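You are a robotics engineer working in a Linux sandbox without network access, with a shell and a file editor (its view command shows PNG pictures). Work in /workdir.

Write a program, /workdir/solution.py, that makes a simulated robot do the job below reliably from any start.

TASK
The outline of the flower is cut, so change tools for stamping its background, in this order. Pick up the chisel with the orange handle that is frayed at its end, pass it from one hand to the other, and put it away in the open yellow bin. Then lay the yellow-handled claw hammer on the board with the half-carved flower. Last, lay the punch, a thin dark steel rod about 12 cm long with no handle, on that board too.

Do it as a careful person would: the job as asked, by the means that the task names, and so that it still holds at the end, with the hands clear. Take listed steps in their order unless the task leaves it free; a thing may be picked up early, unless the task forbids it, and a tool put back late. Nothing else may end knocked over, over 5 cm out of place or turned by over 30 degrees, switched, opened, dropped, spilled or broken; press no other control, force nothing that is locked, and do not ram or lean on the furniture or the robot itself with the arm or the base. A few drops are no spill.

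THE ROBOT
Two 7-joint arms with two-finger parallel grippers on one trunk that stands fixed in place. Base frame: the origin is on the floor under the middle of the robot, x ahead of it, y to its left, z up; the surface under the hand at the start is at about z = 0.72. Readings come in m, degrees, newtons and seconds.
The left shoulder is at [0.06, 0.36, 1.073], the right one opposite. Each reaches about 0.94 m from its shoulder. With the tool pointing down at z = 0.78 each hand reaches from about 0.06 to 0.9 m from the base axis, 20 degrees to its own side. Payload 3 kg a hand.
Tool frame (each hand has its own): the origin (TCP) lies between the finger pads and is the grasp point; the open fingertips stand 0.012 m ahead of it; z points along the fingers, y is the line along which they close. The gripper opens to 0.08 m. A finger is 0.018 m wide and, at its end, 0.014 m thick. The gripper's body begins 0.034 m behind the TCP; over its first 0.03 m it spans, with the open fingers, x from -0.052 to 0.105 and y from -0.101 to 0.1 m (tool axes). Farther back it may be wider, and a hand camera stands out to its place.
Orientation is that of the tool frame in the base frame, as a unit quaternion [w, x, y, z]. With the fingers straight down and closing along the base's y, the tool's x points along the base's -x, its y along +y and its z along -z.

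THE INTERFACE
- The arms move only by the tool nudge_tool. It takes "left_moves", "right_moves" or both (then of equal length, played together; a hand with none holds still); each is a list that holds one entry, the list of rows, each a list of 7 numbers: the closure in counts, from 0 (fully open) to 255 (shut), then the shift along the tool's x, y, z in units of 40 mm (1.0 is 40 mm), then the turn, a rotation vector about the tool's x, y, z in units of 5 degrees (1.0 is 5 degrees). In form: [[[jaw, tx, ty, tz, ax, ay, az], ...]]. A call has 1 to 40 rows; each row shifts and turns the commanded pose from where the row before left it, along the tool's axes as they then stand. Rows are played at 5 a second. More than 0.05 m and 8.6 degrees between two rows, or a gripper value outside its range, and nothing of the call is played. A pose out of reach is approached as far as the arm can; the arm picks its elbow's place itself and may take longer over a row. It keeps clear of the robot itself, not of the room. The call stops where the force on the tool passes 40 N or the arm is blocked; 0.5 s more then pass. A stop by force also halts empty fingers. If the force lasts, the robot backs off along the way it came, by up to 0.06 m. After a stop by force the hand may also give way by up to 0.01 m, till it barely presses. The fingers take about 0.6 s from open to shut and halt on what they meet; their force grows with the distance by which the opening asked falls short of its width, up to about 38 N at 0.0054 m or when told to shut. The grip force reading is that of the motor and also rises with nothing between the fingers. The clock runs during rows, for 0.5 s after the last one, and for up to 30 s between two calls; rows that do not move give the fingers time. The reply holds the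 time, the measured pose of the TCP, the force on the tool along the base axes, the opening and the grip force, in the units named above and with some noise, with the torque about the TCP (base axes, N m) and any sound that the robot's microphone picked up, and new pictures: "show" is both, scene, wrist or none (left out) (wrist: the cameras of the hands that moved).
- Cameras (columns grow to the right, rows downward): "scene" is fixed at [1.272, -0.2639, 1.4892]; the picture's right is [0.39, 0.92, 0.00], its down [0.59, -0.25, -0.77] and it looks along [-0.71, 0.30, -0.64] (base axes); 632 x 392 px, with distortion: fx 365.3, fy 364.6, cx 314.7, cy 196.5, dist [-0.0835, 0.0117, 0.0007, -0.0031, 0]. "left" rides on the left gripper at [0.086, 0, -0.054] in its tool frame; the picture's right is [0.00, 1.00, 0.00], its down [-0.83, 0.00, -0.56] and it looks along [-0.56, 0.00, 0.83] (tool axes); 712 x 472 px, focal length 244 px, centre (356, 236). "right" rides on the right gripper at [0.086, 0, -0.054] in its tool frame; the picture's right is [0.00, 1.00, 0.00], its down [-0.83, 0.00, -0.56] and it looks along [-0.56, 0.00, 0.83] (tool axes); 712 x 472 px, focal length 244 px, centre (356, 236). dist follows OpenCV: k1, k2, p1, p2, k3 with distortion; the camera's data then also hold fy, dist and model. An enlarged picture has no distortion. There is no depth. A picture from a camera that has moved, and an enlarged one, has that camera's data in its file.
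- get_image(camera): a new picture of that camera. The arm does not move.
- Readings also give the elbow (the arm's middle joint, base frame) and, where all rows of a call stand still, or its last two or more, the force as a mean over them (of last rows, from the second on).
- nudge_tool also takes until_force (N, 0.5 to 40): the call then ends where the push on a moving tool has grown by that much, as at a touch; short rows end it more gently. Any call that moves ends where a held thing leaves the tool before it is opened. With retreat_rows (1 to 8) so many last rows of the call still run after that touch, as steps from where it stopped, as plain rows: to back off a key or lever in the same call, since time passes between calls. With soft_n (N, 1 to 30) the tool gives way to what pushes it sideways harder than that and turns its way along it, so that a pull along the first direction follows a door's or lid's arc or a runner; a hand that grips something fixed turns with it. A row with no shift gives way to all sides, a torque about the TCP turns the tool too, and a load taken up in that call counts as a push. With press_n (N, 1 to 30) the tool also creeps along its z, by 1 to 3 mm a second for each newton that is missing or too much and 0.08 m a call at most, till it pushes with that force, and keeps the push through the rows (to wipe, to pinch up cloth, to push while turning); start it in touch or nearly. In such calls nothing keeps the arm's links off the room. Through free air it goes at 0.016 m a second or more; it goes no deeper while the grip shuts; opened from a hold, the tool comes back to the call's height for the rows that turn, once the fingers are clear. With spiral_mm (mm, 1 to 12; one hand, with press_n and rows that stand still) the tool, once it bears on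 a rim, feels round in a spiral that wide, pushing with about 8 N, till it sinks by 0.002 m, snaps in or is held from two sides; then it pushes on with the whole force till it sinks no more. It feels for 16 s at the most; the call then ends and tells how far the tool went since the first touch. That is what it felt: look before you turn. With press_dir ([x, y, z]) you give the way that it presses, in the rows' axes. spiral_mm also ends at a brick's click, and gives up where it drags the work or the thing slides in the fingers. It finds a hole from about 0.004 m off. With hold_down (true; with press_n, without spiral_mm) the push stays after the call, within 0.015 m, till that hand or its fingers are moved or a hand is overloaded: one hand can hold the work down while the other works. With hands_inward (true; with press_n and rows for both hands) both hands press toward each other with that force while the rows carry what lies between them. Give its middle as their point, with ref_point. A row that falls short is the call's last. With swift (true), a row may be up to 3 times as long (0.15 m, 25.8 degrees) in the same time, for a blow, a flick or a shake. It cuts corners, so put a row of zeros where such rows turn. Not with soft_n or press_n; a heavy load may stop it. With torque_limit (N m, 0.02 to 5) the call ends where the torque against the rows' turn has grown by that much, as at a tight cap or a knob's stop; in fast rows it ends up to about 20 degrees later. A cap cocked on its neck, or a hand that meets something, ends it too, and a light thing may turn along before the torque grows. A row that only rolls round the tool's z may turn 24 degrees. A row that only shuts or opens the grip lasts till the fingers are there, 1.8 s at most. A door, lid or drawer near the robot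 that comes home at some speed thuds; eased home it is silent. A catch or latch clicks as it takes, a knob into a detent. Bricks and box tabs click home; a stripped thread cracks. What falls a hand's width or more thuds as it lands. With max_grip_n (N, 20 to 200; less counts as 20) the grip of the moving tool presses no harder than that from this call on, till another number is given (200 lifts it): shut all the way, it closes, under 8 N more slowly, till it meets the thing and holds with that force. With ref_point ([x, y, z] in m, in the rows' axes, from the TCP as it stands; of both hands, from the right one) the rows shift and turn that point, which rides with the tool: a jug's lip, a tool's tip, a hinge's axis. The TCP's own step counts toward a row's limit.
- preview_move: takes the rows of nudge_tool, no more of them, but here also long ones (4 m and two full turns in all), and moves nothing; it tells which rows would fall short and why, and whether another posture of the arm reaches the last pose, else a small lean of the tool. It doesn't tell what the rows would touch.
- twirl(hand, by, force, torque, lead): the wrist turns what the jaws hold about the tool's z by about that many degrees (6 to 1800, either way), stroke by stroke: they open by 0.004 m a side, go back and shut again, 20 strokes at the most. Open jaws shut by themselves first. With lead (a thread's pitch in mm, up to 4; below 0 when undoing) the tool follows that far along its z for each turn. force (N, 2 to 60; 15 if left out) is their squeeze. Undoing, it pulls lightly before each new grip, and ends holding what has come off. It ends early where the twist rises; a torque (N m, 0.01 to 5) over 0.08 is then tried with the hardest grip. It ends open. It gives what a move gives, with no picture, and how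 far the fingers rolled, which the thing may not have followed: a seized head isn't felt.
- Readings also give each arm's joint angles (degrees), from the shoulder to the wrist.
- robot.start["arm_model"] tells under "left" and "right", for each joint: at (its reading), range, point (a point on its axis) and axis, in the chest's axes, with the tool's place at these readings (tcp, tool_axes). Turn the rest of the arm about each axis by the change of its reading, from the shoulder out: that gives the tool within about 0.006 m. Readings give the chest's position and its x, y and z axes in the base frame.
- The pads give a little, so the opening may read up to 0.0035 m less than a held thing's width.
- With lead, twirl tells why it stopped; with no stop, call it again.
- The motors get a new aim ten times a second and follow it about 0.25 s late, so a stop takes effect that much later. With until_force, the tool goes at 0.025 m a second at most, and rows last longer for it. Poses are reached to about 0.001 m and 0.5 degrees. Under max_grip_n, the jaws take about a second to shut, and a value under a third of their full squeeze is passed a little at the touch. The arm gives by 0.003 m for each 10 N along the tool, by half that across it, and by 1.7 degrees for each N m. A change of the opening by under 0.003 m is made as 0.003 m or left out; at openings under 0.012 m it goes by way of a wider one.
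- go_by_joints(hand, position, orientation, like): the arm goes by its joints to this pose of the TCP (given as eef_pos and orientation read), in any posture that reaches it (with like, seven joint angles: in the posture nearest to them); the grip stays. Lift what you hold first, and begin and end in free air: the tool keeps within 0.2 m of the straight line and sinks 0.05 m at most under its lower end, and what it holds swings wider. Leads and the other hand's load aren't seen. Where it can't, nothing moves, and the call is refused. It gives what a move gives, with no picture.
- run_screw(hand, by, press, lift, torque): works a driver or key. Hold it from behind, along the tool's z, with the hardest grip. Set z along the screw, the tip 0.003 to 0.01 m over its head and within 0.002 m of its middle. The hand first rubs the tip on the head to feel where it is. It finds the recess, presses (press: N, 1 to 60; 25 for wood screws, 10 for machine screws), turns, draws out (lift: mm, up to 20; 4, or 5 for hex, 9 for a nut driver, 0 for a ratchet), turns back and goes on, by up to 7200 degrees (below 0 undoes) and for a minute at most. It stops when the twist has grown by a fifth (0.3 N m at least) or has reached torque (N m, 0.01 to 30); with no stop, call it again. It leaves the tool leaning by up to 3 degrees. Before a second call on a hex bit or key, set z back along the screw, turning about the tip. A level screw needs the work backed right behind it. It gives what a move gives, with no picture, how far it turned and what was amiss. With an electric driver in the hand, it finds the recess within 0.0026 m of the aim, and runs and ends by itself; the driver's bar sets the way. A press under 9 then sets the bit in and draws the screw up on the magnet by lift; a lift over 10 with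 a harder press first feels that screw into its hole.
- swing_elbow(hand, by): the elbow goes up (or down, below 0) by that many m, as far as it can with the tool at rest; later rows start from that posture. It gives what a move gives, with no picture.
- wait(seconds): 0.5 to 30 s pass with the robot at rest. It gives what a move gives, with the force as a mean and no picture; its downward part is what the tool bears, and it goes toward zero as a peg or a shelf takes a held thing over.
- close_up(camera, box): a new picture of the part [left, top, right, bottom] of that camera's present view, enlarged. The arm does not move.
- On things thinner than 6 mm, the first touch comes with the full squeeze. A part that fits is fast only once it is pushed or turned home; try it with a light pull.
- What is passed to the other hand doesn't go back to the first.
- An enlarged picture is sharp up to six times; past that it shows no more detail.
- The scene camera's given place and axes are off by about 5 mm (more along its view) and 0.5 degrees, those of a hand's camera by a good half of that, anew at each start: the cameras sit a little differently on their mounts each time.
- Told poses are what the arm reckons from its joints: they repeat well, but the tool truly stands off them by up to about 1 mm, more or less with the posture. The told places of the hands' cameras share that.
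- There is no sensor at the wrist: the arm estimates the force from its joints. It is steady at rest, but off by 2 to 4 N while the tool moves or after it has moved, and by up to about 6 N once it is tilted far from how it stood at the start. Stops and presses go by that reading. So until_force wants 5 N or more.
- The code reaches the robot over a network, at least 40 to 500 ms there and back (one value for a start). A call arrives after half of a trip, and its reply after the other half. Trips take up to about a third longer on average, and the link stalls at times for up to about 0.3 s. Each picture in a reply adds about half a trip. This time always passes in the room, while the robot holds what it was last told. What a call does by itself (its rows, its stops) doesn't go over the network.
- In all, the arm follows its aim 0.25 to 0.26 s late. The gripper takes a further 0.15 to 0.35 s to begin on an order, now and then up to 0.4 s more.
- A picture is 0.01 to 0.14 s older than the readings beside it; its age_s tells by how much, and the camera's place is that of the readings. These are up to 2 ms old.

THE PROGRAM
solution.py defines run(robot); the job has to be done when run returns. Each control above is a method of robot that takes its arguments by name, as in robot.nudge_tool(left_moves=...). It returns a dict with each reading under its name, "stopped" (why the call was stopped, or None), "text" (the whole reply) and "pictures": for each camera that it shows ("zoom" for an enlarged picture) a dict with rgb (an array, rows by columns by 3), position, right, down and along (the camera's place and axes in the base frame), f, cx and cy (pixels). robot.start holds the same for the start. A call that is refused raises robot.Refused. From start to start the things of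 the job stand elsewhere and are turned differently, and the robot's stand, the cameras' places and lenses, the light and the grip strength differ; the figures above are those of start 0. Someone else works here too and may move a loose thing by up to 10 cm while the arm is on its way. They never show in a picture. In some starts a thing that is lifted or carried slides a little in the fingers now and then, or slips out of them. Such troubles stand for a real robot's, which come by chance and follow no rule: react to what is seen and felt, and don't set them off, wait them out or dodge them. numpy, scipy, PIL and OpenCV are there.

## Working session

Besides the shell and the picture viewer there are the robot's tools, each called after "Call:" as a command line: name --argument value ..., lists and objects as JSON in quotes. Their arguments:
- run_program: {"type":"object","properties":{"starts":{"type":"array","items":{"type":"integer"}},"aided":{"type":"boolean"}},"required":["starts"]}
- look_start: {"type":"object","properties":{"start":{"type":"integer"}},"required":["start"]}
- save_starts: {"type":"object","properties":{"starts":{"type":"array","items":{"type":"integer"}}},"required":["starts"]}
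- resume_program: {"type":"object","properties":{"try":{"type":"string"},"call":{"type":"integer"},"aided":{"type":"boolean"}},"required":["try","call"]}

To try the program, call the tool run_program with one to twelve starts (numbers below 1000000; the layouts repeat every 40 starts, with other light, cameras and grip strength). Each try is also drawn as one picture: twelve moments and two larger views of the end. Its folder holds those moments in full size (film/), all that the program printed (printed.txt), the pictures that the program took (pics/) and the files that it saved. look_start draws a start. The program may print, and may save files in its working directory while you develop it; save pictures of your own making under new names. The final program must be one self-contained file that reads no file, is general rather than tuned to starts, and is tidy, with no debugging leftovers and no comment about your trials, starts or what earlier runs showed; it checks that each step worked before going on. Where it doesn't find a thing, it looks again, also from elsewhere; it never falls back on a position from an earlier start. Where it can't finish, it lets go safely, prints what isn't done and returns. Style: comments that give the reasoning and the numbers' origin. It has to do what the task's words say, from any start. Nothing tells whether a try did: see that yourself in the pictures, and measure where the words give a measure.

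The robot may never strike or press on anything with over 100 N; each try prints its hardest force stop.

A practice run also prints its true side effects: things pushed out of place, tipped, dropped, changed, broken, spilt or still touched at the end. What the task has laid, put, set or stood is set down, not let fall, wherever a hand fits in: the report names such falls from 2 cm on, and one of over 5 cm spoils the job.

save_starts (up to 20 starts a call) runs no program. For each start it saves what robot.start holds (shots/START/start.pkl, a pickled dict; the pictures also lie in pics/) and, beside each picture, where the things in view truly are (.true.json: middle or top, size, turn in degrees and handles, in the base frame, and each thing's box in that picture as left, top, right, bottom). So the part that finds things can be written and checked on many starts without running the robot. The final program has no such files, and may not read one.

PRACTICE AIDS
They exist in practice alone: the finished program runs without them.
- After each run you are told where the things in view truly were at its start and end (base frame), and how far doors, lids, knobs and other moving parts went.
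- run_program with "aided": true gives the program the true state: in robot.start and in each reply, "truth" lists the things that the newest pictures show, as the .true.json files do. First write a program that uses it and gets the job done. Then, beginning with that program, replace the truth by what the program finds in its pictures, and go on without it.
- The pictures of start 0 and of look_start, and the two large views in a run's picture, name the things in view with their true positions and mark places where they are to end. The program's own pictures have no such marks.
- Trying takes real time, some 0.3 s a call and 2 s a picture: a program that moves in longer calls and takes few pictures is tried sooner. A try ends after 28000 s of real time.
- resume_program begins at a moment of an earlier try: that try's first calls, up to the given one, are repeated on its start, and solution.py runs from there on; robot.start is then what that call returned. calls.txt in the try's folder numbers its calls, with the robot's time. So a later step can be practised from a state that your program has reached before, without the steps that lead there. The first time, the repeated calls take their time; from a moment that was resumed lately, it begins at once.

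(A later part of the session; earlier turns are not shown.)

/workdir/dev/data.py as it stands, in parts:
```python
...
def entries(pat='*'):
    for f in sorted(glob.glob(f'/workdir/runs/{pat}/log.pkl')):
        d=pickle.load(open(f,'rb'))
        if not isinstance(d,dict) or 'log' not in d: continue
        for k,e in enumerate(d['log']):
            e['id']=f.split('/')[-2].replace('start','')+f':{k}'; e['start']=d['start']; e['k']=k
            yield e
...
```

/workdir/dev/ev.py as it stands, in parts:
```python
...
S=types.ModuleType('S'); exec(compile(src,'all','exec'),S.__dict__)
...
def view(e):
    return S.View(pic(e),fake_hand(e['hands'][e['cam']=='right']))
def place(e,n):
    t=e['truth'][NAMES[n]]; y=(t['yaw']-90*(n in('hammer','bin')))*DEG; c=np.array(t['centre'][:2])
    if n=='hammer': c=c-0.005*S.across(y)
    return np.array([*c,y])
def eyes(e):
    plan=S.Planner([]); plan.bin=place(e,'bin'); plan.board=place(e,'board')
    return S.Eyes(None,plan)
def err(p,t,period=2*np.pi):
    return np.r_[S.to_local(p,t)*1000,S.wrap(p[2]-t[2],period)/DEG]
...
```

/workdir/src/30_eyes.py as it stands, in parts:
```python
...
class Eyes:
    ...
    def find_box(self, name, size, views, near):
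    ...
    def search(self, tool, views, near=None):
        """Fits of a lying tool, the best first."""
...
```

```bash
cd /workdir && cat src/50_plan.py
```

```text
# ---------------------------------------------------------------------------
# Choosing grips, places and routes
# ---------------------------------------------------------------------------

# How a tool may be taken: at which stations (the first is the best), with which
# pitches, how far askew (shutting turns the tool into line), and whether the
# camera may be on the side that the tool's axis points to.
Style = namedtuple("Style", "stations pitches skews either_way")
BY_HANDLE = Style([-0.04, -0.05], [15, 25, 5], [0, 10, 20, 30], False)
BY_BLADE = Style([0.078], [15, 25, 5], [0, 10, 20, 30], False)
BY_NECK = Style([-0.08, -0.088, -0.068], [0, -8, 8, 16, 24], [0, 8, 16], True)
BY_SHANK = Style([0, -0.022, 0.022, -0.042, 0.042], [0, -10, 10, 20, 30, 37],
                 [0, 15, 30, 42, 54], True)

Grip = namedtuple("Grip", "hand pose hold opening cost")


def shortfall(gap, wanted):
    """A cost that is zero at the wanted gap and one at no gap."""
    return np.maximum(1 - gap / wanted, 0) ** 2


class Planner:
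    """Knows where the bin and the board are, and keeps the arms clear."""

    def __init__(self, hands):
        self.hands = hands
        self.bin = self.board = None

    def other(self, hand):
        return next(h for h in self.hands if h is not hand)

    def support(self, xy):
        """Height of what lies under points: the bench, the board or the bin's floor."""
        z = np.full(np.shape(xy)[:-1], TABLE)
        for place, size, top in ((self.board, (BOARD_LENGTH, BOARD_WIDTH), BOARD_TOP),
                                 (self.bin, (BIN_LENGTH, BIN_WIDTH), BIN_FLOOR)):
            if place is not None:
                z[(2 * np.abs(to_local(xy, place)) < size).all(-1)] = top
        return z

    def clearance(self, hand, q, poses, load=None, alone=False):
        """Least gap of arm, fingers and load to the bin, the bench and the other arm."""
        centres, radii = hand.arm.body(q), hand.arm.spheres[:, 3]
        gap = (centres[..., 2] - radii).min(1) - TABLE
        if not alone:
            arm = self.other(hand).arm
            others = arm.body(self.other(hand).q[None])[0, arm.outline]
            apart = np.linalg.norm(centres[:, hand.arm.outline, None] - others, axis=-1)
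            apart -= radii[hand.arm.outline, None] + arm.spheres[arm.outline, 3]
            gap = np.minimum(gap, apart.min((1, 2)) - 0.02)
        if self.bin is not None:
            parts = [(centres, radii), (finger_points(poses, 0.05), 0.012)]
            if load:
                tool, hold = load
                parts.append((points_on(held_pose(poses, hold), tool.spheres), tool.spheres[:, 2]))
                swung = np.linspace(0, tool.hang(hold) - 0.015, 6)[:, None] * [0, 0, -1]
                parts.append((poses[:, None, :3] + swung, 0.015))
            for points, radius in parts:
                gap = np.minimum(gap, (gap_to_bin(points, self.bin) - radius).min(1))
        return gap

    def rate(self, hand, poses, load=None, alone=True):
        """Cost of poses for a hand: infinite out of reach or in collision."""
        q, reached = hand.arm.postures(poses)
        gap = self.clearance(hand, q, poses, load, alone)
        to_end = np.minimum(q - hand.arm.limits[:, 0], hand.arm.limits[:, 1] - q).min(1)
        # The arm is straight at 27 degrees of the elbow's joint.
        cost = (4 * shortfall(gap, 0.03) + 2 * shortfall(to_end, 20 * DEG)
                + 2 * shortfall(q[:, 3] - 27 * DEG, 25 * DEG))
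        return np.where(reached & (gap > 0.004), cost, np.inf)

    def route(self, hand, goals, costs, ends=None, alone=False):
        """The way to the best goal that the arm can follow from its present posture.

        The hand goes up, across and down, no higher than it must, and from the
        goal on to its end pose, if there is one. Returns the goal's index and
        the way to it.
        """
        start = hand.pose
        load = (hand.load, hand.hold) if hand.load else None
        ends = goals if ends is None else ends
        order = np.argsort(costs)[:np.isfinite(costs).sum()]
        heights = hand.carry_height + np.array([0, 0.05, 0.1, 0.15, 0.2, 0.28])
        for first in range(0, min(len(order), 48), 8):
            index, height = grid(order[first:first + 8], heights).T
            index = index.astype(int)
            up, over = np.tile(start, (len(index), 1)), goals[index].copy()
            up[:, 2], over[:, 2] = np.maximum(up[:, 2], height), np.maximum(over[:, 2], height)
            corners = [np.tile(start, (len(index), 1)), up, over, goals[index], ends[index]]
            q, followed, gaps = np.tile(hand.q, (len(index), 1)), True, []
            for a, b, count in zip(corners, corners[1:], (4, 24, 4, 4)):
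                for poses in np.linspace(a, b, count + 1)[1:]:
                    q, reached = hand.arm.solve(poses, q, 12)
                    followed = followed & reached
                    gaps.append(self.clearance(hand, q, poses, load, alone))
            gaps = np.array(gaps)
            now = self.clearance(hand, hand.q[None], start[None], load, alone)[0]
            clear = followed & (gaps.min(0) > min(0.003, now - 0.002)) & (gaps[-1] > 0.003)
            cost = (costs[index] + 2 * (height - CARRY) + 4 * shortfall(gaps[4:28].min(0), 0.03)
                    + 2 * shortfall(gaps[28:].min(0), 0.02))
            if clear.any():
                best = np.where(clear, cost, np.inf).argmin()
                way = [start, up[best], over[best], goals[index[best]]]
                return index[best], [b for a, b in zip(way, way[1:-1])
                                     if np.abs(b - a).max() > 1e-6 and
                                     np.abs(b - way[-1]).max() > 1e-6] + way[-1:]
        raise Setback(f"no clear way for the {hand.name} hand")

    def grips(self, hand, tool, pose, style, clutter=None):
        """All the ways for a hand to take a tool that lies at pose, the best first."""
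        skews = np.unique(np.outer([-1, 1], style.skews)) * DEG
        station, pitch, skew, turns = grid(style.stations, np.array(style.pitches) * DEG, skews,
                                           np.arange(-2, 2, 1 if style.either_way else 2)).T
        yaw = (pose[3] + skew) % (2 * np.pi) + turns * np.pi
        yaw = np.where(yaw > 2 * np.pi, yaw - 4 * np.pi, yaw)
        spot = pose[:3] + station[:, None] * axis_of(pose)
        support = pose[2] - tool.height
        # The pads' middle goes on the axis, unless a fingertip's lower corner
        # would then come within 0.002 m of what the tool lies on.
        z = np.maximum(spot[:, 2] + PAD * np.cos(pitch),
                       support + 0.002 + TIP * np.cos(pitch) + 0.008 * np.abs(np.sin(pitch)))
        depth = (z - spot[:, 2]) / np.cos(pitch)
        poses = np.column_stack([spot[:, :2] + (depth * np.sin(pitch))[:, None] * heading(yaw),
                                 z, yaw, pitch])
        dip = np.where(turns % 2, np.pi - pose[4], pose[4]) - pitch
        # 0.012 m of play on either side covers the camera's error several times.
        width = np.array([tool.width_at(s) for s in station])
        opening = (width + 0.024) / np.cos(skew) + 0.018 * np.abs(np.tan(skew))
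        opening = np.minimum(opening, FULL_OPENING)
        cost = (self.rate(hand, poses) + 15 * np.abs(station - style.stations[0])
                + (skew / (30 * DEG)) ** 2 + 0.7 * (pitch / (25 * DEG) - style.pitches[0] / 25) ** 2
                + 0.1 * np.abs(yaw - hand.pose[3]))
        if clutter:
            cost += clutter(finger_points(poses, opening))
        return [Grip(hand, poses[i], Hold(station[i], depth[i], dip[i]), opening[i], cost[i])
                for i in np.argsort(cost)[:np.isfinite(cost).sum()]]

    def board_places(self, hand, tool, hold, beside=None):
        """Hand poses that lay a tool on the board, and their costs.

        beside is the pose of the hammer, if it lies there already.
        """
        if tool is HAMMER:
            spots = grid([-0.015, 0, 0.015], [-0.02, -0.01, 0, 0.01, 0.02],
                         np.add.outer([0, 180], [-8, -4, 0, 4, 8]).ravel() * DEG)
        else:
            spots = grid(np.linspace(-0.12, 0.12, 9), np.linspace(-0.064, 0.064, 17),
                         np.arange(0, 360, 10) * DEG)
        lying = tool.lying(np.column_stack([to_world(spots[:, :2], self.board),
                                            self.board[2] + spots[:, 2]]), BOARD_TOP)
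        poses = holding_pose(lying, hold)
        margin = board_margin(tool, lying, self.board)
        cost = np.where(margin > 0.008, 4 * shortfall(margin, 0.03), np.inf)
        if tool is HAMMER:
            # With its handle over to the far side it leaves room for the punch.
            butt = to_local(points_on(lying, np.array([[0.1, 0]]))[:, 0], self.board)
            cost -= 15 * butt[:, 1] * np.sign(across(self.board[2])[0])
        elif beside is not None:
            keep = np.isfinite(cost)
            poses, lying, cost = poses[keep], lying[keep], cost[keep]
            parts = np.concatenate([points_on(lying, tool.spheres), finger_points(poses, 0.024),
                                    low_corners(poses)], 1)
            apart = np.linalg.norm(parts[:, :, None] - points_on(beside, HAMMER.spheres), axis=-1)
            gap = (apart - HAMMER.spheres[:, 2]).min((1, 2)) - 0.008
            cost += np.where(gap > 0.003, 4 * shortfall(gap, 0.025), np.inf)
        poses, source = windings(poses[np.isfinite(cost)])
        cost = cost[np.isfinite(cost)][source]
        return poses, cost + self.rate(hand, poses, (tool, hold))

    def bin_ways(self, hand, hold):
        """Ways that lay the chisel into the bin, each from over its rim, and their costs.

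        The hand is wider than the bin, so at the end its body stays 0.002 m over
        the rim and the chisel slopes down to its butt on the floor. It is only
        0.012 m shorter than the floor, so it lies a little across. The tip is
        better at the closed end: at the other one it could catch on the low wall.
        """
        ways, costs = [], []
        slopes = np.linspace(10, 50, 161) * DEG
        for askew, end in grid(np.array([-21, -16, -10, 10, 16, 21]) * DEG, [0, np.pi]):
            yaw = self.bin[2] + end + askew
            butt = to_world([0 if end else -0.006, 0], self.bin) - 0.09 * heading(yaw)
            lasts = holding_pose(on_its_butt(butt, yaw, slopes),
                                 hold._replace(dip=max(hold.dip, -22 * DEG)))
            palm = lasts[:, 2] + PALM * np.cos(lasts[:, 4]) - 0.018 * np.abs(np.sin(lasts[:, 4]))
            way = [lasts[np.argmax(palm > BIN_RIM + 0.002)]]
            if hold.dip == HANGING.dip:
                # Upright, it would jam. The hand leans it to 50 degrees with the butt
                # just off the floor; from there on the floor turns it in the fingers.
                leaning = on_its_butt(butt + 0.025 * heading(yaw), yaw,
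                                      np.array([90, 80, 70, 60, 50]) * DEG)
                way[:0] = raised(holding_pose(leaning, hold), 0.004)
            way = np.array([at_height(way[0], BIN_RIM + CHISEL.hang(hold) + 0.025), *way])
            for winding in (0, 2 * np.pi):
                way[:, 3] = yaw % (2 * np.pi) - winding
                ways.append(way.copy())
                costs.append(1.0 * (not end) + abs(abs(askew) - 16 * DEG) / (10 * DEG))
        ways = np.array(ways)
        # Rated from a little higher, since the fingers do belong into the bin.
        rates = self.rate(hand, raised(ways, 0.06).reshape(-1, 5)).reshape(len(ways), -1)
        return ways, costs + rates.max(1)

    def meeting(self, giver, taker):
        """Poses of the giving hand that offer the chisel upright, and their costs."""
        side = taker.arm.side
        chisel = grid([0.54, 0.6, 0.66], side * np.array([-0.24, -0.18, -0.12, -0.06, 0]),
                      [0.92, 0.95], side * np.array([60, 90, 120]) * DEG, [HANGING.dip])
        giving, taking = holding_pose(chisel, giver.hold), taking_poses(chisel)
        taking = self.rate(taker, raised(taking, 0.06).reshape(-1, 5)).reshape(len(chisel), -1)
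        cost = (self.rate(giver, giving) + taking.min(1) + 5 * chisel[:, 2]
                + 2 * np.linalg.norm(giving[:, :2] - giver.pose[:2], axis=1)
                + 4 * shortfall(gap_to_bin(at_height(giving[:, :3], TABLE), self.bin), 0.3)
                + 2 * np.linalg.norm(giving[:, :2] - self.bin[:2], axis=1)
                + 0.5 * np.abs(giving[:, 3] - giver.pose[3]))
        return giving, cost

    def viewpoints(self, hand, target, distance):
        """Poses whose camera looks down on a point from about that distance."""
        yaw, pitch, lean, far = grid(np.arange(-180, 181, 30) * DEG, np.array([0, 15, 30]) * DEG,
                                     np.array([0, 15, 30]) * DEG, [1, 1.25]).T
        # The camera looks 34 degrees off the tool's z; the fingers come in at 50.
        lean = np.minimum(lean, 36 * DEG - pitch)
        sight = np.column_stack([heading(yaw) * np.sin(lean)[:, None], -np.cos(lean)])
        camera = target - distance * far[:, None] * sight
        poses = np.column_stack([camera, yaw, pitch])
        poses[:, :3] -= tool_axes(poses) @ [0.086, 0, -0.054]
        cost = (self.rate(hand, poses) + 0.5 * np.abs(yaw - hand.pose[3]) + 2 * (far - 1)
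                + np.linalg.norm(poses[:, :3] - hand.pose[:3], axis=1)
                + (lean / (35 * DEG)) ** 2 + ((lean + pitch - 25 * DEG) / (35 * DEG)) ** 2)
        if self.bin is not None and gap_to_bin(target, self.bin) > 0:
            line = np.linspace(target + [0, 0, 0.03], camera, 12, axis=1)
            cost += 3 * shortfall(np.maximum(gap_to_bin(line[:, 2:], self.bin).min(1), 0), 0.06)
        return poses, np.where(poses[:, 2] >= CARRY + 0.02, cost, np.inf)


# The chisel is passed and carried hanging from the end of its blade. That way
# it cannot swing round, and its tip stays 0.01 m short of the hand's body.
HANGING = Hold(station=0.078, depth=PAD, dip=-90 * DEG)


def on_its_butt(xy, yaw, slopes):
    """Poses of the chisel with its butt, 0.035 m across, on the bin's floor at xy."""
    z = BIN_FLOOR + 0.0155 * np.cos(slopes) + 0.0085 * np.sin(slopes)
    poses = np.column_stack(np.broadcast_arrays(*xy, z, yaw, -slopes))
    poses[:, :3] += 0.097 * axis_of(poses)
    return poses


def taking_poses(chisel):
    """Poses that take the blade from above, closing across the giver's fingers.

    Only in that direction can the chisel have turned in them, so that is where
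    the taker needs its whole opening.
    """
    poses = np.repeat(chisel[..., None, :], 4, -2)
    poses[..., :3] += HANGING.station * axis_of(poses) + [0, 0, HANGING.depth]
    poses[..., 3] = poses[..., 3] % np.pi + np.array([-1.5, -0.5, 0.5, 1.5]) * np.pi
    poses[..., 4] = 0
    return poses


def backed_off(poses, by=0.05):
    poses = np.array(poses)
    poses[..., :3] -= by * tool_axes(poses)[..., 2]
    return poses
```

```bash
cd /workdir && cat src/60_job.py; for f in dev/build.sh dev/stub.py dev/exp.sh dev/data.py dev/ev.py dev/util.py dev/montage.py; do echo "### $f"; cat $f; done
```

```text
# ---------------------------------------------------------------------------
# The job
# ---------------------------------------------------------------------------

class Job:
    def __init__(self, robot):
        self.robot = robot
        readings = dict(robot.start)
        self.left, self.right = (Hand(robot, readings, name) for name in ("left", "right"))
        self.hands = [self.left, self.right]
        self.plan = Planner(self.hands)
        self.eyes = Eyes(robot, self.hands, self.plan)
        self.hints = {}     # where each tool was last seen or lost
        self.laid = {}      # poses of the tools that lie on the board
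        self.taker = None   # the hand that the chisel was passed to

    # -- getting about --

    def travel(self, hand, goals, costs, ends=None, alone=False):
        index, way = self.plan.route(hand, goals, costs, ends, alone)
        hand.go(*way)
        return index

    def park(self, hand):
        """Out to the hand's own side, where it is in nobody's way."""
        side = hand.arm.side
        if side * hand.pose[1] < 0.42 or hand.pose[2] < 1.0:
            poses = grid([0.45], [0.5 * side], [1.05], np.array([-135, -90, -45, 0]) * DEG * side, [0])
            self.travel(hand, poses, self.plan.rate(hand, poses) + abs(poses[:, 3] - hand.pose[3]),
                        alone=True)

    def make_room(self, hand, target):
        """Park the other hand if it is near where this one is to work."""
        other = self.plan.other(hand)
        if other.arm.side * (other.pose[1] - target[1]) < 0.5:
            self.park(other)

    def view(self, hand, xy, distance, z=TABLE):
        """Bring a hand's camera over a point and take a picture."""
        self.make_room(hand, xy)
        self.travel(hand, *self.plan.viewpoints(hand, np.array([*xy, z]), distance))
        return self.eyes.look(hand)

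    def nearest_hand(self, xy):
        busy = [hand for hand in self.hands if hand.load]
        return busy[0] if busy else min(
            self.hands, key=lambda hand: np.linalg.norm(hand.arm.shoulder[:2] - xy))

    # -- finding things --

    def survey(self):
        views = []
        for hand in self.hands:
            hand.go(np.array([0.52, 0.27 * hand.arm.side, 1.16, 0, 15 * DEG]))
            views.append(self.eyes.look(hand))
        self.plan.bin = self.eyes.find_bin(views)
        self.plan.board = self.eyes.find_board(views)
        for tool in (CHISEL, HAMMER, PUNCH):
            pose = self.eyes.find(tool, views)
            if pose is not None:
                self.hints[tool] = pose[:2]

    def locate(self, tool):
        hint = self.hints[tool]
        view = self.view(self.nearest_hand(hint), hint, 0.25 if tool is PUNCH else 0.32)
        pose = self.eyes.find(tool, [view])
        if pose is None:
            raise Setback("not found")
        self.hints[tool] = pose[:2]
        return pose

    # -- picking up and setting down --

    def choose_grips(self, hands, tool, pose, style, usable):
        grips = sorted((grip for hand in hands for grip in self.plan.grips(hand, tool, pose, style)),
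                       key=lambda grip: grip.cost)
        extra = {}
        for grip in grips:
            key = (grip.hand, grip.hold)
            if key not in extra and len(extra) < 12:
                extra[key] = usable(grip)
        grips = [g._replace(cost=g.cost + extra[g.hand, g.hold]) for g in grips
                 if np.isfinite(extra.get((g.hand, g.hold), np.inf))]
        if not grips:
            raise Setback(f"no hand can take the {tool.name}")
        hand = min(grips, key=lambda grip: grip.cost).hand
        return hand, [grip for grip in grips if grip.hand is hand]

    def pick(self, tool, hands, style, usable):
        """Take a tool up; usable(grip) is the cost of going on from that grip."""
        pose = self.locate(tool)
        for _ in range(4):
            hand, grips = self.choose_grips(hands, tool, pose, style, usable)
            self.make_room(hand, pose)
            poses = np.array([grip.pose for grip in grips])
            grip = grips[self.travel(hand, raised(poses, HOVER),
                                     np.array([grip.cost for grip in grips]), poses)]
            print(tool.name, hand.name, np.round(grip.pose, 2), round(grip.hold.station, 3), round(grip.cost,1))
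            hand.open(grip.opening)
            planned, pose = pose, self.eyes.find(tool, [self.eyes.look(hand)], near=pose)
            if pose is None:
                raise Setback(f"the {tool.name} is no longer there")
            self.hints[tool] = pose[:2]
            if np.linalg.norm(pose[:2] - planned[:2]) < 0.008 and abs(wrap(pose[3] - planned[3])) < 0.1:
                break
        else:
            raise Setback(f"the {tool.name} does not lie still")
        goal = self.taken_from = moved_along(grip.pose, place_of(planned), place_of(pose))
        hand.go(raised(goal, 0.04))
        touched = hand.feel(goal, creep=0.005)
        if touched and hand.pose[2] > goal[2] + 0.004:
            hand.go(raised(goal, HOVER))
            raise Setback(f"the fingers came down on something by the {tool.name}")
        if touched:
            hand.go(raised(hand.pose, 0.0015))
        width = hand.shut()
        if width < 0.0008:
            hand.open(grip.opening)
            hand.go(raised(goal, HOVER))
            raise Setback(f"the fingers missed the {tool.name}")
        hand.load, hand.hold = tool, grip.hold
        self.eyes.look(hand)
        hand.go(at_height(goal, hand.carry_height))
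        self.eyes.look(hand)
        return hand

    def holder(self, tool):
        return next((hand for hand in self.hands if hand.load is tool), None)

    def set_down(self, hand, goal):
        """Lower the load till it bears, let go and rise."""
        if not hand.feel(raised(goal, -0.014), force=12 if hand.load is HAMMER else 8, creep=0.028):
            raise Setback("nothing bears the tool")
        print('set down', hand.pose[2]-goal[2], hand.reading('force'), hand.reading('wrist_torque'))
        self.eyes.look(hand)
        hand.open(hand.width + 0.014)
        hand.go(raised(hand.pose, HOVER))

    # -- the three steps --

    def hand_over(self, giver):
        taker = self.plan.other(giver)
        for _ in range(3):
            self.travel(giver, *self.plan.meeting(giver, taker))
            goals = taking_poses(held_pose(giver.pose, giver.hold))
            above = raised(goals, 0.06)
            taker.open(FULL_OPENING)
            goal = goals[self.travel(taker, above, self.plan.rate(taker, above), goals)]
            giver.check_load()
            giver.hold = self.eyes.find_hold(giver, [self.eyes.look(hand) for hand in self.hands])
            chisel = held_pose(giver.pose, giver.hold)
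            if abs(chisel[4] - HANGING.dip) < 10 * DEG:
                goal[:3] = taking_poses(chisel)[0, :3]
                if not taker.feel(goal) and taker.shut() > 0.0008:
                    self.eyes.look(taker)
                    print('took', taker.width)
                    break
                taker.open(FULL_OPENING)
            taker.go(raised(goal, 0.1))
            self.park(taker)
        else:
            self.put_back(giver)
            raise Setback("the blade was missed")
        taker.load, taker.hold, self.taker = CHISEL, HANGING, taker
        giver.open(0.06)
        giver.go(backed_off(giver.pose, 0.06))
        taker.check_load()

    def put_back(self, hand):
        poses = self.taken_from[None]
        self.travel(hand, raised(poses, HOVER), np.zeros(1), poses)
        self.set_down(hand, self.taken_from)

    def put_in_bin(self, hand):
        for _ in range(4):
            planned = self.plan.bin
            ways, costs = self.plan.bin_ways(hand, hand.hold)
            index = self.travel(hand, ways[:, 0], costs)
            self.plan.bin = self.eyes.find_bin([self.eyes.look(hand)], near=planned)
            if about_same(planned, self.plan.bin):
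                break
        else:
            raise Setback("the bin does not stand still")
        way = moved_along(ways[index], planned, self.plan.bin)
        hand.go(way[0])
        if len(way) > 2:
            # The height at which the butt meets the floor tells how far the blade has slid.
            touched = hand.feel(raised(way[1], -0.02), creep=0.035)
            slid = hand.pose[2] - way[1, 2] + 0.004
            print('slid', touched, slid, hand.width)
            if not touched or slid > 0.03:
                hand.go(way[0])
                raise Setback("the chisel did not find the bin's floor")
            hand.hold = hand.hold._replace(station=hand.hold.station + slid)
            way = self.plan.bin_ways(hand, hand.hold)[0][index]
            self.eyes.look(hand)
            print('lean', hand.feel(*way[1:-1], force=14), hand.reading('force'))
            self.eyes.look(hand)
        if hand.feel(way[-1], force=12, creep=0.006) and hand.pose[2] > way[-1, 2] + 0.004:
            hand.go(at_height(hand.pose, way[0, 2]))
            raise Setback("the chisel met something on its way into the bin")
        self.eyes.look(hand)
        print('release', np.round(hand.pose, 3), hand.reading('force'), hand.width, self.eyes.T[NAMES['chisel']]['centre'])
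        hand.open(hand.width + 0.02)
        hand.go(raised(hand.pose, 0.1))

    def stow_chisel(self):
        if not self.holder(CHISEL):
            if self.taker:
                self.pick(CHISEL, [self.taker], BY_BLADE,
                          lambda grip: self.plan.bin_ways(grip.hand, grip.hold)[1].min())
            else:
                self.pick(CHISEL, self.hands, BY_HANDLE, lambda grip: self.plan.bin_ways(
                    self.plan.other(grip.hand), HANGING)[1].min())
        if not self.taker:
            self.hand_over(self.holder(CHISEL))
        hand = self.taker
        self.put_in_bin(hand)
        view = self.view(hand, self.plan.bin[:2], 0.33)
        self.eyes.find(CHISEL, [view])

    def lay(self, tool):
        beside = self.laid.get(HAMMER) if tool is PUNCH else None
        hand = self.holder(tool) or self.pick(
            tool, self.hands, BY_NECK if tool is HAMMER else BY_SHANK,
            lambda grip: self.plan.board_places(grip.hand, tool, grip.hold, beside)[1].min(initial=np.inf))
        self.make_room(hand, self.plan.board)
        for _ in range(3):
            board = self.plan.board
            poses, costs = self.plan.board_places(hand, tool, hand.hold, beside)
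            goal = poses[self.travel(hand, at_height(poses, hand.carry_height + 0.01), costs, poses)]
            self.plan.board = self.eyes.find_board([self.eyes.look(hand)], near=board)
            if np.linalg.norm(self.plan.board[:2] - board[:2]) < 0.008:
                break
        self.set_down(hand, goal)
        view = self.view(hand, self.plan.board[:2], 0.32)
        self.laid[tool] = self.eyes.find(tool, [view])
        self.hints[tool] = self.laid[tool][:2]
        margin = board_margin(tool, self.laid[tool], self.plan.board)
        print("margin", margin)
        if margin < 0:
            raise Setback("not on the board")

    def persist(self, step, *args):
        for _ in range(6):
            try:
                return step(*args) or True
            except Setback as setback:
                print("again:", setback, self.left.readings["time_s"])
                for hand in self.hands:
                    if not hand.load:
                        hand.open(0.05)
                    if hand.lost is not None:
                        self.hints.update(hand.lost)
                        hand.lost = None
        return False


def run(robot):
    job = Job(robot)
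    job.survey()
    job.persist(job.stow_chisel) and job.persist(job.lay, HAMMER) and job.persist(job.lay, PUNCH)
    for hand in job.hands:
        job.park(hand)
### dev/build.sh
#!/bin/bash
cd /workdir
case "$1" in
 stub) cat src/00* src/10* src/20* dev/stub.py src/40* src/50* src/60* > solution.py;;
 log) cat src/[0-6]*.py dev/logger.py > solution.py;;
 *) cat src/[0-6]*.py > solution.py;;
esac
python3 -m py_compile solution.py && wc -l solution.py
### dev/stub.py
import pickle
NAMES={'chisel':'flat chisel with the frayed handle','hammer':'claw hammer','punch':'matting punch','bin':'offcut bin','board':'half-carved flower board'}
class Eyes:
    def __init__(s,robot,hands,plan):
        s.robot,s.hands,s.plan=robot,hands,plan; s.T={}; s.log=[]; s.note(robot.start)
    def note(s,r):
        for t in r.get('truth') or []:
            old=s.T.get(t['name'])
            if old and np.linalg.norm(np.array(old['centre'])-t['centre'])>0.004 and not any(h.load and NAMES[h.load.name]==t['name'] for h in s.hands) and 'pink' not in t['name'] and 'chip' not in t['name']:
                print('   MOVED',t['name'],old['centre'],old.get('yaw'),'->',t['centre'],t.get('yaw'),t.get('tilt'))
            s.T[t['name']]=t
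    def shot(s,cam):
        r=s.robot.get_image(camera=cam); s.note(r); p=dict(r['pictures'][cam])
        for h in s.hands:
            if h.load:
                t=s.T[NAMES[h.load.name]]; e=held_pose(h.pose,h.hold)
                off=h.axes.T@(np.array(t['centre'])-e[:3]); old=getattr(h,'off',None)
                if old is None or old[0] is not h.hold or np.linalg.norm(old[1]-off)>0.0025: print('   inhand',h.name,h.load.name,'off',np.round(off,4),'tilt',t['tilt'],'exp',round(abs(wrap(e[4],np.pi))/DEG),'w',h.width,'t',h.readings['time_s'])
                h.off=(h.hold,off)
        p['rgb']=cv2.imencode('.png',p['rgb'])[1]
        s.log.append(dict(cam=cam,pic=p,truth=dict(s.T),seen=[t['name'] for t in r['truth']],hands=[dict(q=h.q,pose=h.pose,width=h.width,load=h.load and h.load.name,hold=h.hold and tuple(h.hold)) for h in s.hands],why=__import__('sys')._getframe(2).f_code.co_name))
        pickle.dump(dict(log=s.log,start={k:v for k,v in s.robot.start.items() if k!='pictures'}),open('log.pkl','wb'))
    def look(s,hand): s.shot(hand.name)
    def scene(s): s.shot('scene')
    def find_bin(s,views,near=None):
        t=s.T[NAMES['bin']]; return np.array([*t['centre'][:2],(t['yaw']-90)*DEG])
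    def find_board(s,views,near=None):
        t=s.T[NAMES['board']]; return np.array([*t['centre'][:2],t['yaw']*DEG])
    def find(s,tool,views,near=None):
        t=s.T[NAMES[tool.name]]; y=(t['yaw']-90*(tool is HAMMER))*DEG; c=np.array(t['centre'])
        if tool is HAMMER: c[:2]-=.004*across(y)
        return np.array([*c,y,tool.dip])
    def find_hold(s,hand,views): return hand.hold
### dev/exp.sh
#!/bin/bash
# exp.sh file : stub build with run() replaced by the experiment
cd /workdir
cat src/00* src/10* src/20* dev/stub.py src/40* src/50* src/60* $1 > solution.py
python3 -m py_compile solution.py && wc -l solution.py
### dev/data.py
import pickle,glob,cv2,numpy as np
NAMES={'chisel':'flat chisel with the frayed handle','hammer':'claw hammer','punch':'matting punch','bin':'offcut bin','board':'half-carved flower board'}
def entries(pat='*'):
    for f in sorted(glob.glob(f'/workdir/runs/{pat}/log.pkl')):
        d=pickle.load(open(f,'rb'))
        if not isinstance(d,dict) or 'log' not in d: continue
        for k,e in enumerate(d['log']):
            e['id']=f.split('/')[-2].replace('start','')+f':{k}'; e['start']=d['start']; e['k']=k
            yield e
def pic(e):
    p=dict(e['pic']); p['rgb']=cv2.imdecode(p['rgb'],1)
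    for k in ('position','right','down','along'): p[k]=np.array(p[k])
    return p
### dev/ev.py
import sys,types,importlib.util,glob,time
sys.path[:0]=['/workdir','/workdir/dev']
from data import *
src=''.join(open(f).read() for f in sorted(glob.glob('/workdir/src/[0-6]*.py')))
S=types.ModuleType('S'); exec(compile(src,'all','exec'),S.__dict__)
open('/workdir/tmp/all.py','w').write(src)
DEG=S.DEG
def fake_hand(h):
    return types.SimpleNamespace(pose=h['pose'],axes=S.tool_axes(h['pose']),width=h['width'],hold=h['hold'] and S.Hold(*h['hold']),load=h['load'] and getattr(S,h['load'].upper()))
def view(e):
    return S.View(pic(e),fake_hand(e['hands'][e['cam']=='right']))
def place(e,n):
    t=e['truth'][NAMES[n]]; y=(t['yaw']-90*(n in('hammer','bin')))*DEG; c=np.array(t['centre'][:2])
    if n=='hammer': c=c-0.005*S.across(y)
    return np.array([*c,y])
def eyes(e):
    plan=S.Planner([]); plan.bin=place(e,'bin'); plan.board=place(e,'board')
    return S.Eyes(None,plan)
def err(p,t,period=2*np.pi):
    return np.r_[S.to_local(p,t)*1000,S.wrap(p[2]-t[2],period)/DEG]
def draw(v,rgb,tool,pose,col=(0,255,0)):
    for r in tool.rods:
        if r.colour:
            q=v.pixels(S.points_on(pose,np.array([r.start,r.end]))).astype(int)
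            cv2.line(rgb,tuple(map(int,q[0])),tuple(map(int,q[1])),col,1); cv2.circle(rgb,tuple(map(int,q[0])),2,col,1)
np.set_printoptions(precision=2,suppress=True,linewidth=200)
### dev/util.py
import json,cv2,numpy as np,pickle
def load(path):
    path=path.replace('.png','')
    p=json.load(open(path+'.json')); p['rgb']=cv2.imread(path+'.png')[:,:,::-1].copy()
    for k in ('position','right','down','along'): p[k]=np.array(p[k])
    return p
def truth(s):
    T={}
    for c in ['scene','left','right']:
        for t in json.load(open(f'/workdir/shots/{s%40}/pics/000_{c}.true.json'))['things']: T[t['name']]=t
    return dict(chisel=T['flat chisel with the frayed handle'],bin=T['offcut bin'],hammer=T['claw hammer'],board=T['half-carved flower board'],punch=T['matting punch'])
def proj(p,P):
    d=np.asarray(P)-p['position']; z=d@p['along']
    return np.stack([p['cx']+p['f']*(d@p['right'])/z,p['cy']+p['f']*(d@p['down'])/z],-1)
def ortho(p,c,yaw,z,hl,hw,res=0.00025,grid=True):
    a=np.radians(yaw); u=np.array([np.cos(a),np.sin(a),0]); v=np.array([np.sin(a),-np.cos(a),0])
    U,V=np.meshgrid(np.arange(-hl,hl,res),np.arange(-hw,hw,res))
    P=np.array([c[0],c[1],z])+U[...,None]*u+V[...,None]*v
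    m=proj(p,P).astype(np.float32)-0.5
    im=cv2.remap(p['rgb'],m[...,0],m[...,1],cv2.INTER_LINEAR)[:,:,::-1].copy()
    im=(255*(im/255.)**0.7).astype(np.uint8)
    if grid:
        for k in range(-30,31):
            x=int((k*0.01+hl)/res); y=int((k*0.01+hw)/res)
            cv2.line(im,(x,0),(x,12 if k%5 else 25),(255,255,255),1); cv2.line(im,(0,y),(12 if k%5 else 25,y),(255,255,255),1)
            if k%2==0: cv2.putText(im,str(k),(x-5,38),0,0.4,(255,255,255),1); cv2.putText(im,str(k),(28,y+4),0,0.4,(255,255,255),1)
        cv2.drawMarker(im,(int(hl/res),int(hw/res)),(0,255,0),0,10)
    return im
### dev/montage.py
import sys,cv2,numpy as np
def montage(ims,cols,labels=None):
    h=max(i.shape[0] for i in ims); w=max(i.shape[1] for i in ims)
    rows=(len(ims)+cols-1)//cols
    M=np.zeros((rows*h,cols*w,3),np.uint8)
    for k,i in enumerate(ims):
        if i.ndim==2: i=np.dstack([i]*3)
        i=i.copy()
        if labels: cv2.putText(i,str(labels[k]),(5,20),0,0.7,(0,255,255),2)
        M[k//cols*h:k//cols*h+i.shape[0],k%cols*w:k%cols*w+i.shape[1]]=i
    return M
if __name__=='__main__':
    out=sys.argv[1]; cols=int(sys.argv[2]); fs=sys.argv[3:]
    cv2.imwrite(out,montage([cv2.imread(f) for f in fs],cols,[f[-30:] for f in fs]))
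```

```bash
cd /workdir && cat > tmp/e1.py <<'E'
import sys; sys.path.insert(0,'/workdir/dev')
from ev import *
import collections
E=list(entries())
print(len(E), collections.Counter((e['why'],e['cam']) for e in E))
for e in entries('015_start3'):
    print(e['id'],e['why'],e['cam'],np.round(e['hands'][e['cam']=='right']['pose'],2),[h['load'] for h in e['hands']])
# boxes in survey
runs=collections.defaultdict(list)
for e in E:
    if e['why']=='survey' and e['cam']!='scene': runs[e['id'].split(':')[0]].append(e)
for r,es in runs.items():
    V=[view(e) for e in es]; ey=eyes(es[-1])
    for n,size in (('bin',(S.BIN_LENGTH,S.BIN_WIDTH,S.BIN_RIM)),('board',(S.BOARD_LENGTH,S.BOARD_WIDTH,S.BOARD_TOP))):
        t=time.time(); f=ey.find_box(n,size,V,None)
        print(r,n,'%.1fs'%(time.time()-t),' | '.join(f"{s:.2f} {err(p,place(es[-1],n),2*np.pi if n=='bin' else np.pi).round(0)}" for p,s in f))
E
python3 tmp/e1.py
```

```text
432 Counter({('pick', 'left'): 74, ('view', 'left'): 63, ('pick', 'right'): 61, ('hand_over', 'left'): 34, ('stow_chisel', 'left'): 28, ('view', 'right'): 27, ('lay', 'left'): 26, ('run', 'left'): 18, ('hand_over', 'right'): 17, ('put_in_bin', 'left'): 16, ('set_down', 'left'): 15, ('survey', 'left'): 13, ('survey', 'right'): 13, ('say', 'left'): 11, ('run', 'scene'): 6, ('lay', 'right'): 4, ('stow_chisel', 'scene'): 3, ('set_down', 'right'): 3})
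015_3:0 survey left [ 0.52  0.27  1.16 -0.    0.26] [None, None]
015_3:1 survey right [ 0.52 -0.27  1.16 -0.01  0.26] [None, None]
015_3:2 view right [ 0.71 -0.32  0.95  0.01  0.26] [None, None]
015_3:3 pick right [ 0.73 -0.36  0.83  1.76  0.26] [None, None]
015_3:4 pick right [ 0.74 -0.36  0.74  1.77  0.25] [None, 'chisel']
015_3:5 view right [ 0.73 -0.32  0.95  1.57  0.52] [None, None]
015_3:6 pick right [ 0.72 -0.37  0.83  1.75  0.26] [None, None]
015_3:7 pick right [ 0.72 -0.37  0.74  1.74  0.27] [None, 'chisel']
015_3:8 pick right [ 0.72 -0.37  0.83  1.75  0.26] [None, 'chisel']
015_3:9 hand_over left [ 0.6  -0.18  1.06 -3.14 -0.  ] [None, 'chisel']
015_3:10 hand_over right [ 0.6  -0.18  0.88  1.57 -1.37] [None, 'chisel']
015_3:11 hand_over left [ 0.6  -0.18  1.   -3.14  0.  ] [None, 'chisel']
015_3:12 put_in_bin left [0.47 0.19 1.06 0.7  0.  ] ['chisel', None]
015_3:13 put_in_bin left [ 0.47  0.19  0.91  0.7  -0.  ] ['chisel', None]
015_3:14 put_in_bin left [0.55 0.27 0.88 0.7  0.7 ] ['chisel', None]
015_3:15 put_in_bin left [ 0.57  0.28  0.81  0.7  -0.02] ['chisel', None]
015_3:16 view left [0.56 0.26 0.96 0.52 0.52] [None, None]
015_3:17 view left [0.77 0.04 0.94 0.   0.  ] [None, None]
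015_3:18 pick left [ 0.77  0.02  0.83  0.2  -0.14] [None, None]
015_3:19 pick left [ 0.77  0.02  0.74  0.21 -0.14] ['hammer', None]
015_3:20 pick left [ 0.77  0.02  0.84  0.21 -0.14] ['hammer', None]
015_3:21 lay left [ 0.54 -0.05  0.85 -1.55 -0.15] ['hammer', None]
015_3:22 set_down left [ 0.54 -0.05  0.76 -1.55 -0.15] ['hammer', None]
015_3:23 view left [ 0.54 -0.15  0.95 -1.57  0.52] [None, None]
015_3:24 view left [ 0.84  0.27  0.88 -2.1   0.53] [None, None]
015_3:25 pick left [ 0.86  0.31  0.82 -2.64  0.18] [None, None]
015_3:26 view left [ 0.82  0.29  0.88 -2.62  0.52] [None, None]
015_3:27 pick left [ 0.8   0.32  0.82 -2.63  0.  ] [None, None]
015_3:28 pick left [ 0.8   0.32  0.73 -2.64  0.  ] ['punch', None]
015_3:29 pick left [ 0.8   0.32  0.81 -2.64  0.  ] ['punch', None]
015_3:30 lay left [ 0.48 -0.17  0.82 -1.55 -0.  ] ['punch', None]
015_3:31 set_down left [ 0.48 -0.17  0.75 -1.56 -0.  ] ['punch', None]
015_3:32 view left [ 0.54 -0.2   0.97 -1.57  0.26] [None, None]
006_0 bin 0.3s 0.95 [-0.  2.  0.] | 0.95 [-1.  1.  0.] | 0.92 [  -7.    2. -180.] | 0.91 [  -9.    1. -180.]
006_0 board 0.5s 0.88 [-3.  3. -1.] | 0.88 [ 5.  3. -2.] | 0.88 [ 5.  3. -2.] | 0.62 [-851.   41.   -0.]
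006_1 bin 0.4s 0.90 [-2. -3. -1.] | 0.90 [-1. -2. -1.] | 0.90 [-1. -2. -1.] | 0.83 [-15.  -2. 179.]
006_1 board 0.4s 0.90 [-8.  5. -2.] | 0.90 [-8.  3. -1.] | 0.89 [-4.  4. -2.] | 0.89 [-4.  4. -0.]
006_2 bin 0.4s 0.96 [-0. -3. -1.] | 0.95 [-1. -2. -1.] | 0.91 [ -8.  -2. 179.] | 0.91 [-11.  -2. 179.]
006_2 board 0.4s 0.84 [ 7.  3. -0.] | 0.83 [ 7.  5. -0.] | 0.83 [9. 3. 0.] | 0.55 [-974.  -98.    7.]
014_10 bin 0.5s 0.95 [ 2. -4.  1.] | 0.95 [ 2. -4.  2.] | 0.90 [   2.   -4. -179.] | 0.90 [   2.   -4. -180.]
014_10 board 0.5s 0.88 [-2. -5. -1.] | 0.88 [-2. -5. -1.] | 0.88 [-2. -5. -2.] | 0.87 [-2. -5.  0.]
014_12 bin 0.4s 0.93 [ 1.  2. -2.] | 0.93 [ 1.  3. -2.] | 0.88 [   1.    2. -180.] | 0.88 [ -1.   3. 179.]
014_12 board 0.5s 0.85 [ 2. -0. -0.] | 0.84 [ 3. -1. -0.] | 0.84 [ 3. -4. -2.] | 0.84 [ 3. -4. -1.]
014_13 bin 0.3s 0.95 [ 1. -2. -0.] | 0.95 [-2. -2. -0.] | 0.89 [-17.  -2. 180.] | 0.89 [ -17.   -2. -180.]
014_13 board 0.5s 0.85 [ 5. -3. -1.] | 0.85 [ 5. -2. -1.] | 0.85 [ 7. -2. -0.] | 0.61 [-937.  100.  -11.]
014_3 bin 0.4s 0.90 [-0.  2.  0.] | 0.90 [0. 3. 0.] | 0.85 [ -13.    2. -180.] | 0.85 [ -14.    0. -179.]
014_3 board 0.4s 0.89 [-6. -9. -1.] | 0.88 [-1. -9. -2.] | 0.88 [-1. -9. -0.] | 0.58 [780.  23.  -1.]
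014_4 bin 0.4s 0.94 [4. 4. 0.] | 0.89 [-10.   6. 178.] | 0.89 [ -3.   5. 177.] | 0.88 [ -9.   6. 179.]
014_4 board 0.5s 0.77 [-5.  3. -2.] | 0.77 [-4.  3. -2.] | 0.77 [-4.  3. -2.] | 0.76 [ 3.  3. -2.]
014_7 bin 0.5s 0.94 [ 0. -3.  1.] | 0.94 [-2. -3. -0.] | 0.89 [  -2.   -3. -179.] | 0.89 [ -2.  -3. 180.]
014_7 board 0.4s 0.88 [ 4.  1. -0.] | 0.86 [4. 0. 0.] | 0.86 [ 4.  0. -0.] | 0.86 [4. 0. 0.]
015_0 bin 0.5s 0.96 [-0.  1. -1.] | 0.95 [-1.  1. -0.] | 0.95 [-1.  1. -1.] | 0.92 [ -7.   0. 179.]
015_0 board 0.4s 0.88 [-6.  4. -2.] | 0.88 [-6.  4. -2.] | 0.88 [ 5.  3. -2.] | 0.61 [-857.   33.   -2.]
015_10 bin 0.5s 0.96 [ 4. -4.  1.] | 0.95 [ 3. -4.  1.] | 0.91 [   0.   -4. -179.] | 0.90 [   3.   -4. -179.]
015_10 board 0.5s 0.89 [ 1. -6. -1.] | 0.89 [-0. -6. -1.] | 0.89 [-0. -6. -1.] | 0.88 [-2. -5.  0.]
015_12 bin 0.5s 0.94 [3. 2. 0.] | 0.93 [ 3.  3. -0.] | 0.88 [ -3.   2. 178.] | 0.88 [ -1.   3. 179.]
015_12 board 0.5s 0.86 [ 3. -1.  0.] | 0.85 [ 3. -1.  1.] | 0.85 [ 3. -1.  1.] | 0.81 [-12.   3.  -5.]
015_3 bin 0.4s 0.90 [-1.  3.  0.] | 0.90 [-1.  4. -0.] | 0.85 [ -14.    1. -179.] | 0.85 [ -14.    0. -179.]
015_3 board 0.4s 0.89 [-6. -9. -1.] | 0.89 [-8. -9. -1.] | 0.87 [-6. -5.  1.] | 0.58 [780.  23.  -1.]
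```

```bash
cd /workdir && cat > tmp/e2.py <<'E'
import sys; sys.path.insert(0,'/workdir/dev')
from ev import *
import collections
E=list(entries())
runs=collections.defaultdict(list)
for e in E:
    if e['why']=='survey' and e['cam']!='scene': runs[e['id'].split(':')[0]].append(e)
for r,es in runs.items():
    V=[view(e) for e in es]; ey=eyes(es[-1])
    for n in ('chisel','hammer','punch'):
        t=time.time(); f=ey.search(getattr(S,n.upper()),V,None)
        print(r,n,'%.1fs'%(time.time()-t),' | '.join(f"{s:.2f} {err(p,place(es[-1],n)).round(0)}" for p,s in f[:5]))
E
python3 tmp/e2.py
```

```text
006_0 chisel 2.7s 0.50 [-2.  0.  0.] | 0.28 [20. -1.  1.] | 0.25 [ -99.   -3. -176.] | 0.18 [-125.  -10. -169.] | 0.18 [-38.  -1.   1.]
006_0 hammer 3.3s 0.53 [ 8. -1.  1.] | 0.30 [ -57.   -1. -180.] | 0.30 [ -59.   -2. -179.] | 0.22 [56. -2.  0.] | 0.20 [-48.  -5.  -0.]
006_0 punch 1.2s 0.47 [-13.  -2.  -0.] | 0.46 [-508. -160. -133.] | 0.45 [-508. -159.   47.] | 0.44 [ -10.   -1. -179.] | 0.39 [-225. -313.   33.]
006_1 chisel 1.9s 0.43 [1. 4. 0.] | 0.34 [-21.   4.  -0.] | 0.27 [-118.   -3. -175.] | 0.27 [26.  4.  0.] | 0.25 [ -96.   -4. -172.]
006_1 hammer 2.5s 0.10 [-129.  482.  -29.] | 0.09 [  41.  396. -131.] | 0.08 [-192.  515.  155.] | 0.08 [-102.  469.  -31.] | 0.07 [-270.   71. -110.]
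006_1 punch 1.3s 0.38 [-143. -141. -164.] | 0.37 [-183. -150. -167.] | 0.37 [-165. -148.   14.] | 0.34 [-254. -162.    5.] | 0.34 [ 199. -488.  -75.]
006_2 chisel 2.2s 0.50 [-2. -1. -1.] | 0.41 [-23.  -0.  -1.] | 0.33 [16. -0. -1.] | 0.22 [-100.   -2. -174.] | 0.22 [-118.   -4. -174.]
006_2 hammer 2.6s 0.19 [-49.  -4.   4.] | 0.17 [ -87.   -6. -177.] | 0.16 [-122.   -5.  180.] | 0.12 [-162.  377.    3.] | 0.11 [-127.  377.    3.]
006_2 punch 1.0s 0.52 [-288. -494.   83.] | 0.51 [-289. -495.  -98.] | 0.38 [  -3.   -3. -180.] | 0.37 [-1. -3.  0.] | 0.36 [  45. -114.  -19.]
014_10 chisel 2.1s 0.52 [-4. -4.  1.] | 0.51 [-3. -3.  1.] | 0.30 [29. -2.  1.] | 0.27 [ -97.   -7. -178.] | 0.19 [-135.   -7. -177.]
014_10 hammer 3.0s 0.12 [ 20.   3. 174.] | 0.09 [-27. 268. -21.] | 0.09 [80.  1. -1.] | 0.07 [ 59. 394. -90.] | 0.07 [ 49. 449. 118.]
014_10 punch 1.1s 0.47 [ -0.  -7. 179.] | 0.45 [-0. -7. -2.] | 0.43 [-142.  559.  -46.] | 0.43 [-142.  557.  132.] | 0.42 [ 13. 112.  30.]
014_12 chisel 2.4s 0.33 [-1.  3.  3.] | 0.27 [ -97.   -3. -176.] | 0.21 [26.  4. -0.] | 0.18 [ -75.   -2. -173.] | 0.17 [-23.   4.  -0.]
014_12 hammer 3.0s 0.20 [-38.   1.  -2.] | 0.20 [ -80.    2. -179.] | 0.19 [-66.   2.  -2.] | 0.17 [-125.    4.  177.] | 0.16 [-114.  -11. -168.]
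014_12 punch 1.2s 0.42 [-226. -323.   20.] | 0.41 [-224. -321. -161.] | 0.38 [  33. -148. -134.] | 0.38 [ 108.  -74. -133.] | 0.38 [  34. -147.   46.]
014_13 chisel 2.3s 0.45 [ 1.  4. -1.] | 0.44 [ 2.  5. -1.] | 0.28 [32.  5.  0.] | 0.27 [-116.   -1. -176.] | 0.26 [ -96.   -1. -178.]
014_13 hammer 2.9s 0.11 [  49.  369. -115.] | 0.10 [   2.  375. -102.] | 0.07 [-146.  457.   24.] | 0.06 [-14. 157. -12.] | 0.06 [ 66. 486.  59.]
014_13 punch 1.0s 0.42 [-145. -765. -112.] | 0.41 [ -26. -506.   67.] | 0.40 [-144. -762.   68.] | 0.40 [  28. -389. -115.] | 0.38 [ -27. -506. -115.]
014_3 chisel 2.0s 0.47 [-2. -7. -0.] | 0.28 [-28.  -7.  -1.] | 0.27 [31. -5. -1.] | 0.22 [-124.  -11. -177.] | 0.21 [-98.  -4. 177.]
014_3 hammer 2.8s 0.14 [ 21. 388. 108.] | 0.10 [-344.  162.  -44.] | 0.09 [-401.  218.  137.] | 0.08 [-377.  193.  137.] | 0.07 [  39.  412. -161.]
014_3 punch 1.0s 0.49 [ 9. -4.  0.] | 0.48 [  6.  -4. 179.] | 0.40 [-408. -454.   74.] | 0.39 [ -61. -126.  151.] | 0.38 [-408. -457. -106.]
014_4 chisel 1.9s 0.48 [-1. -0.  0.] | 0.24 [-98.  -2. 180.] | 0.24 [29.  0.  1.] | 0.17 [-45.  -2.   1.] | 0.15 [-127.  -12. -171.]
014_4 hammer 2.8s 0.50 [ 7.  1. -1.] | 0.36 [ -56.    2. -178.] | 0.27 [-82.   2. 177.] | 0.24 [-31.   0.  -2.] | 0.18 [-50.   3.  -1.]
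014_4 punch 1.2s 0.50 [3. 1. 0.] | 0.49 [   3.    1. -180.] | 0.36 [ 564.   98. -131.] | 0.36 [563.  97.  49.] | 0.34 [  32. -486.   44.]
014_7 chisel 2.1s 0.47 [-2. -1.  1.] | 0.27 [28.  2.  0.] | 0.26 [-19.  -1.  -0.] | 0.20 [-118.   -6. -173.] | 0.15 [-74.   4. 176.]
014_7 hammer 3.0s 0.18 [ -86.   -4. -166.] | 0.17 [-82.   5. 169.] | 0.17 [-41.   3.  -0.] | 0.16 [-123.    0. -179.] | 0.07 [ 29. 510.  73.]
014_7 punch 1.1s 0.47 [-548.  262. -171.] | 0.41 [-553.  262.    7.] | 0.38 [-98. 137. -95.] | 0.36 [-100.   63.   90.] | 0.35 [-474.  -38.   -3.]
015_0 chisel 2.4s 0.50 [-4.  0. -0.] | 0.29 [26.  1.  0.] | 0.25 [-105.   -5. -176.] | 0.19 [-127.  -10. -169.] | 0.18 [-51.  -1.  -0.]
015_0 hammer 3.3s 0.54 [ 5. -2.  1.] | 0.29 [ -57.   -2. -179.] | 0.22 [54. -1.  0.] | 0.20 [-48.  -6.   0.] | 0.19 [ -31.   -2. -178.]
015_0 punch 1.2s 0.47 [-12.  -2.  -1.] | 0.46 [-508. -160. -134.] | 0.44 [-12.  -1. 179.] | 0.43 [-506. -157.   48.] | 0.34 [ -17. -169.   30.]
015_10 chisel 2.3s 0.51 [-5. -3.  1.] | 0.50 [-5. -3.  1.] | 0.30 [23. -3. -0.] | 0.26 [-103.   -7. -177.] | 0.24 [-115.  -10. -175.]
015_10 hammer 2.9s 0.08 [-356.  276.  148.] | 0.07 [ 63. 386. -89.] | 0.07 [ 81. 440.  65.] | 0.07 [  33.   -2. -144.] | 0.07 [-291.  471.  167.]
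015_10 punch 0.9s 0.46 [ -8.  -6. 179.] | 0.46 [ 65. 142.  30.] | 0.45 [  64.  142. -150.] | 0.45 [-6. -6. -1.] | 0.43 [-139.  556.  -47.]
015_12 chisel 1.7s 0.35 [-0.  3.  2.] | 0.34 [-1.  3.  2.] | 0.26 [-100.   -2. -175.] | 0.24 [31.  4.  0.] | 0.18 [ -76.   -2. -173.]
015_12 hammer 2.7s 0.21 [-51.   3.   3.] | 0.18 [-124.    3.  178.] | 0.18 [ -88.    1. -176.] | 0.15 [-91.  10. 163.] | 0.13 [-35. 172. 178.]
015_12 punch 1.4s 0.40 [-225. -322. -160.] | 0.40 [-225. -322.   19.] | 0.40 [  38. -146. -135.] | 0.39 [  41. -143.   45.] | 0.38 [  64. -119.   45.]
015_3 chisel 2.5s 0.46 [-1. -5. -1.] | 0.31 [-21.  -7.  -1.] | 0.24 [35. -4. -1.] | 0.21 [-102.   -9. -174.] | 0.18 [-118.  -21. -167.]
015_3 hammer 3.0s 0.15 [ 21. 386. 108.] | 0.10 [-342.  161.  -44.] | 0.08 [-378.  194.  137.] | 0.08 [-380.  196.  -56.] | 0.07 [-299.  106. -133.]
015_3 punch 1.1s 0.47 [ 9. -3.  0.] | 0.45 [   8.   -2. -179.] | 0.40 [-410. -465.   73.] | 0.38 [-102. -104.  -27.] | 0.38 [-142.  -81.  -29.]
```

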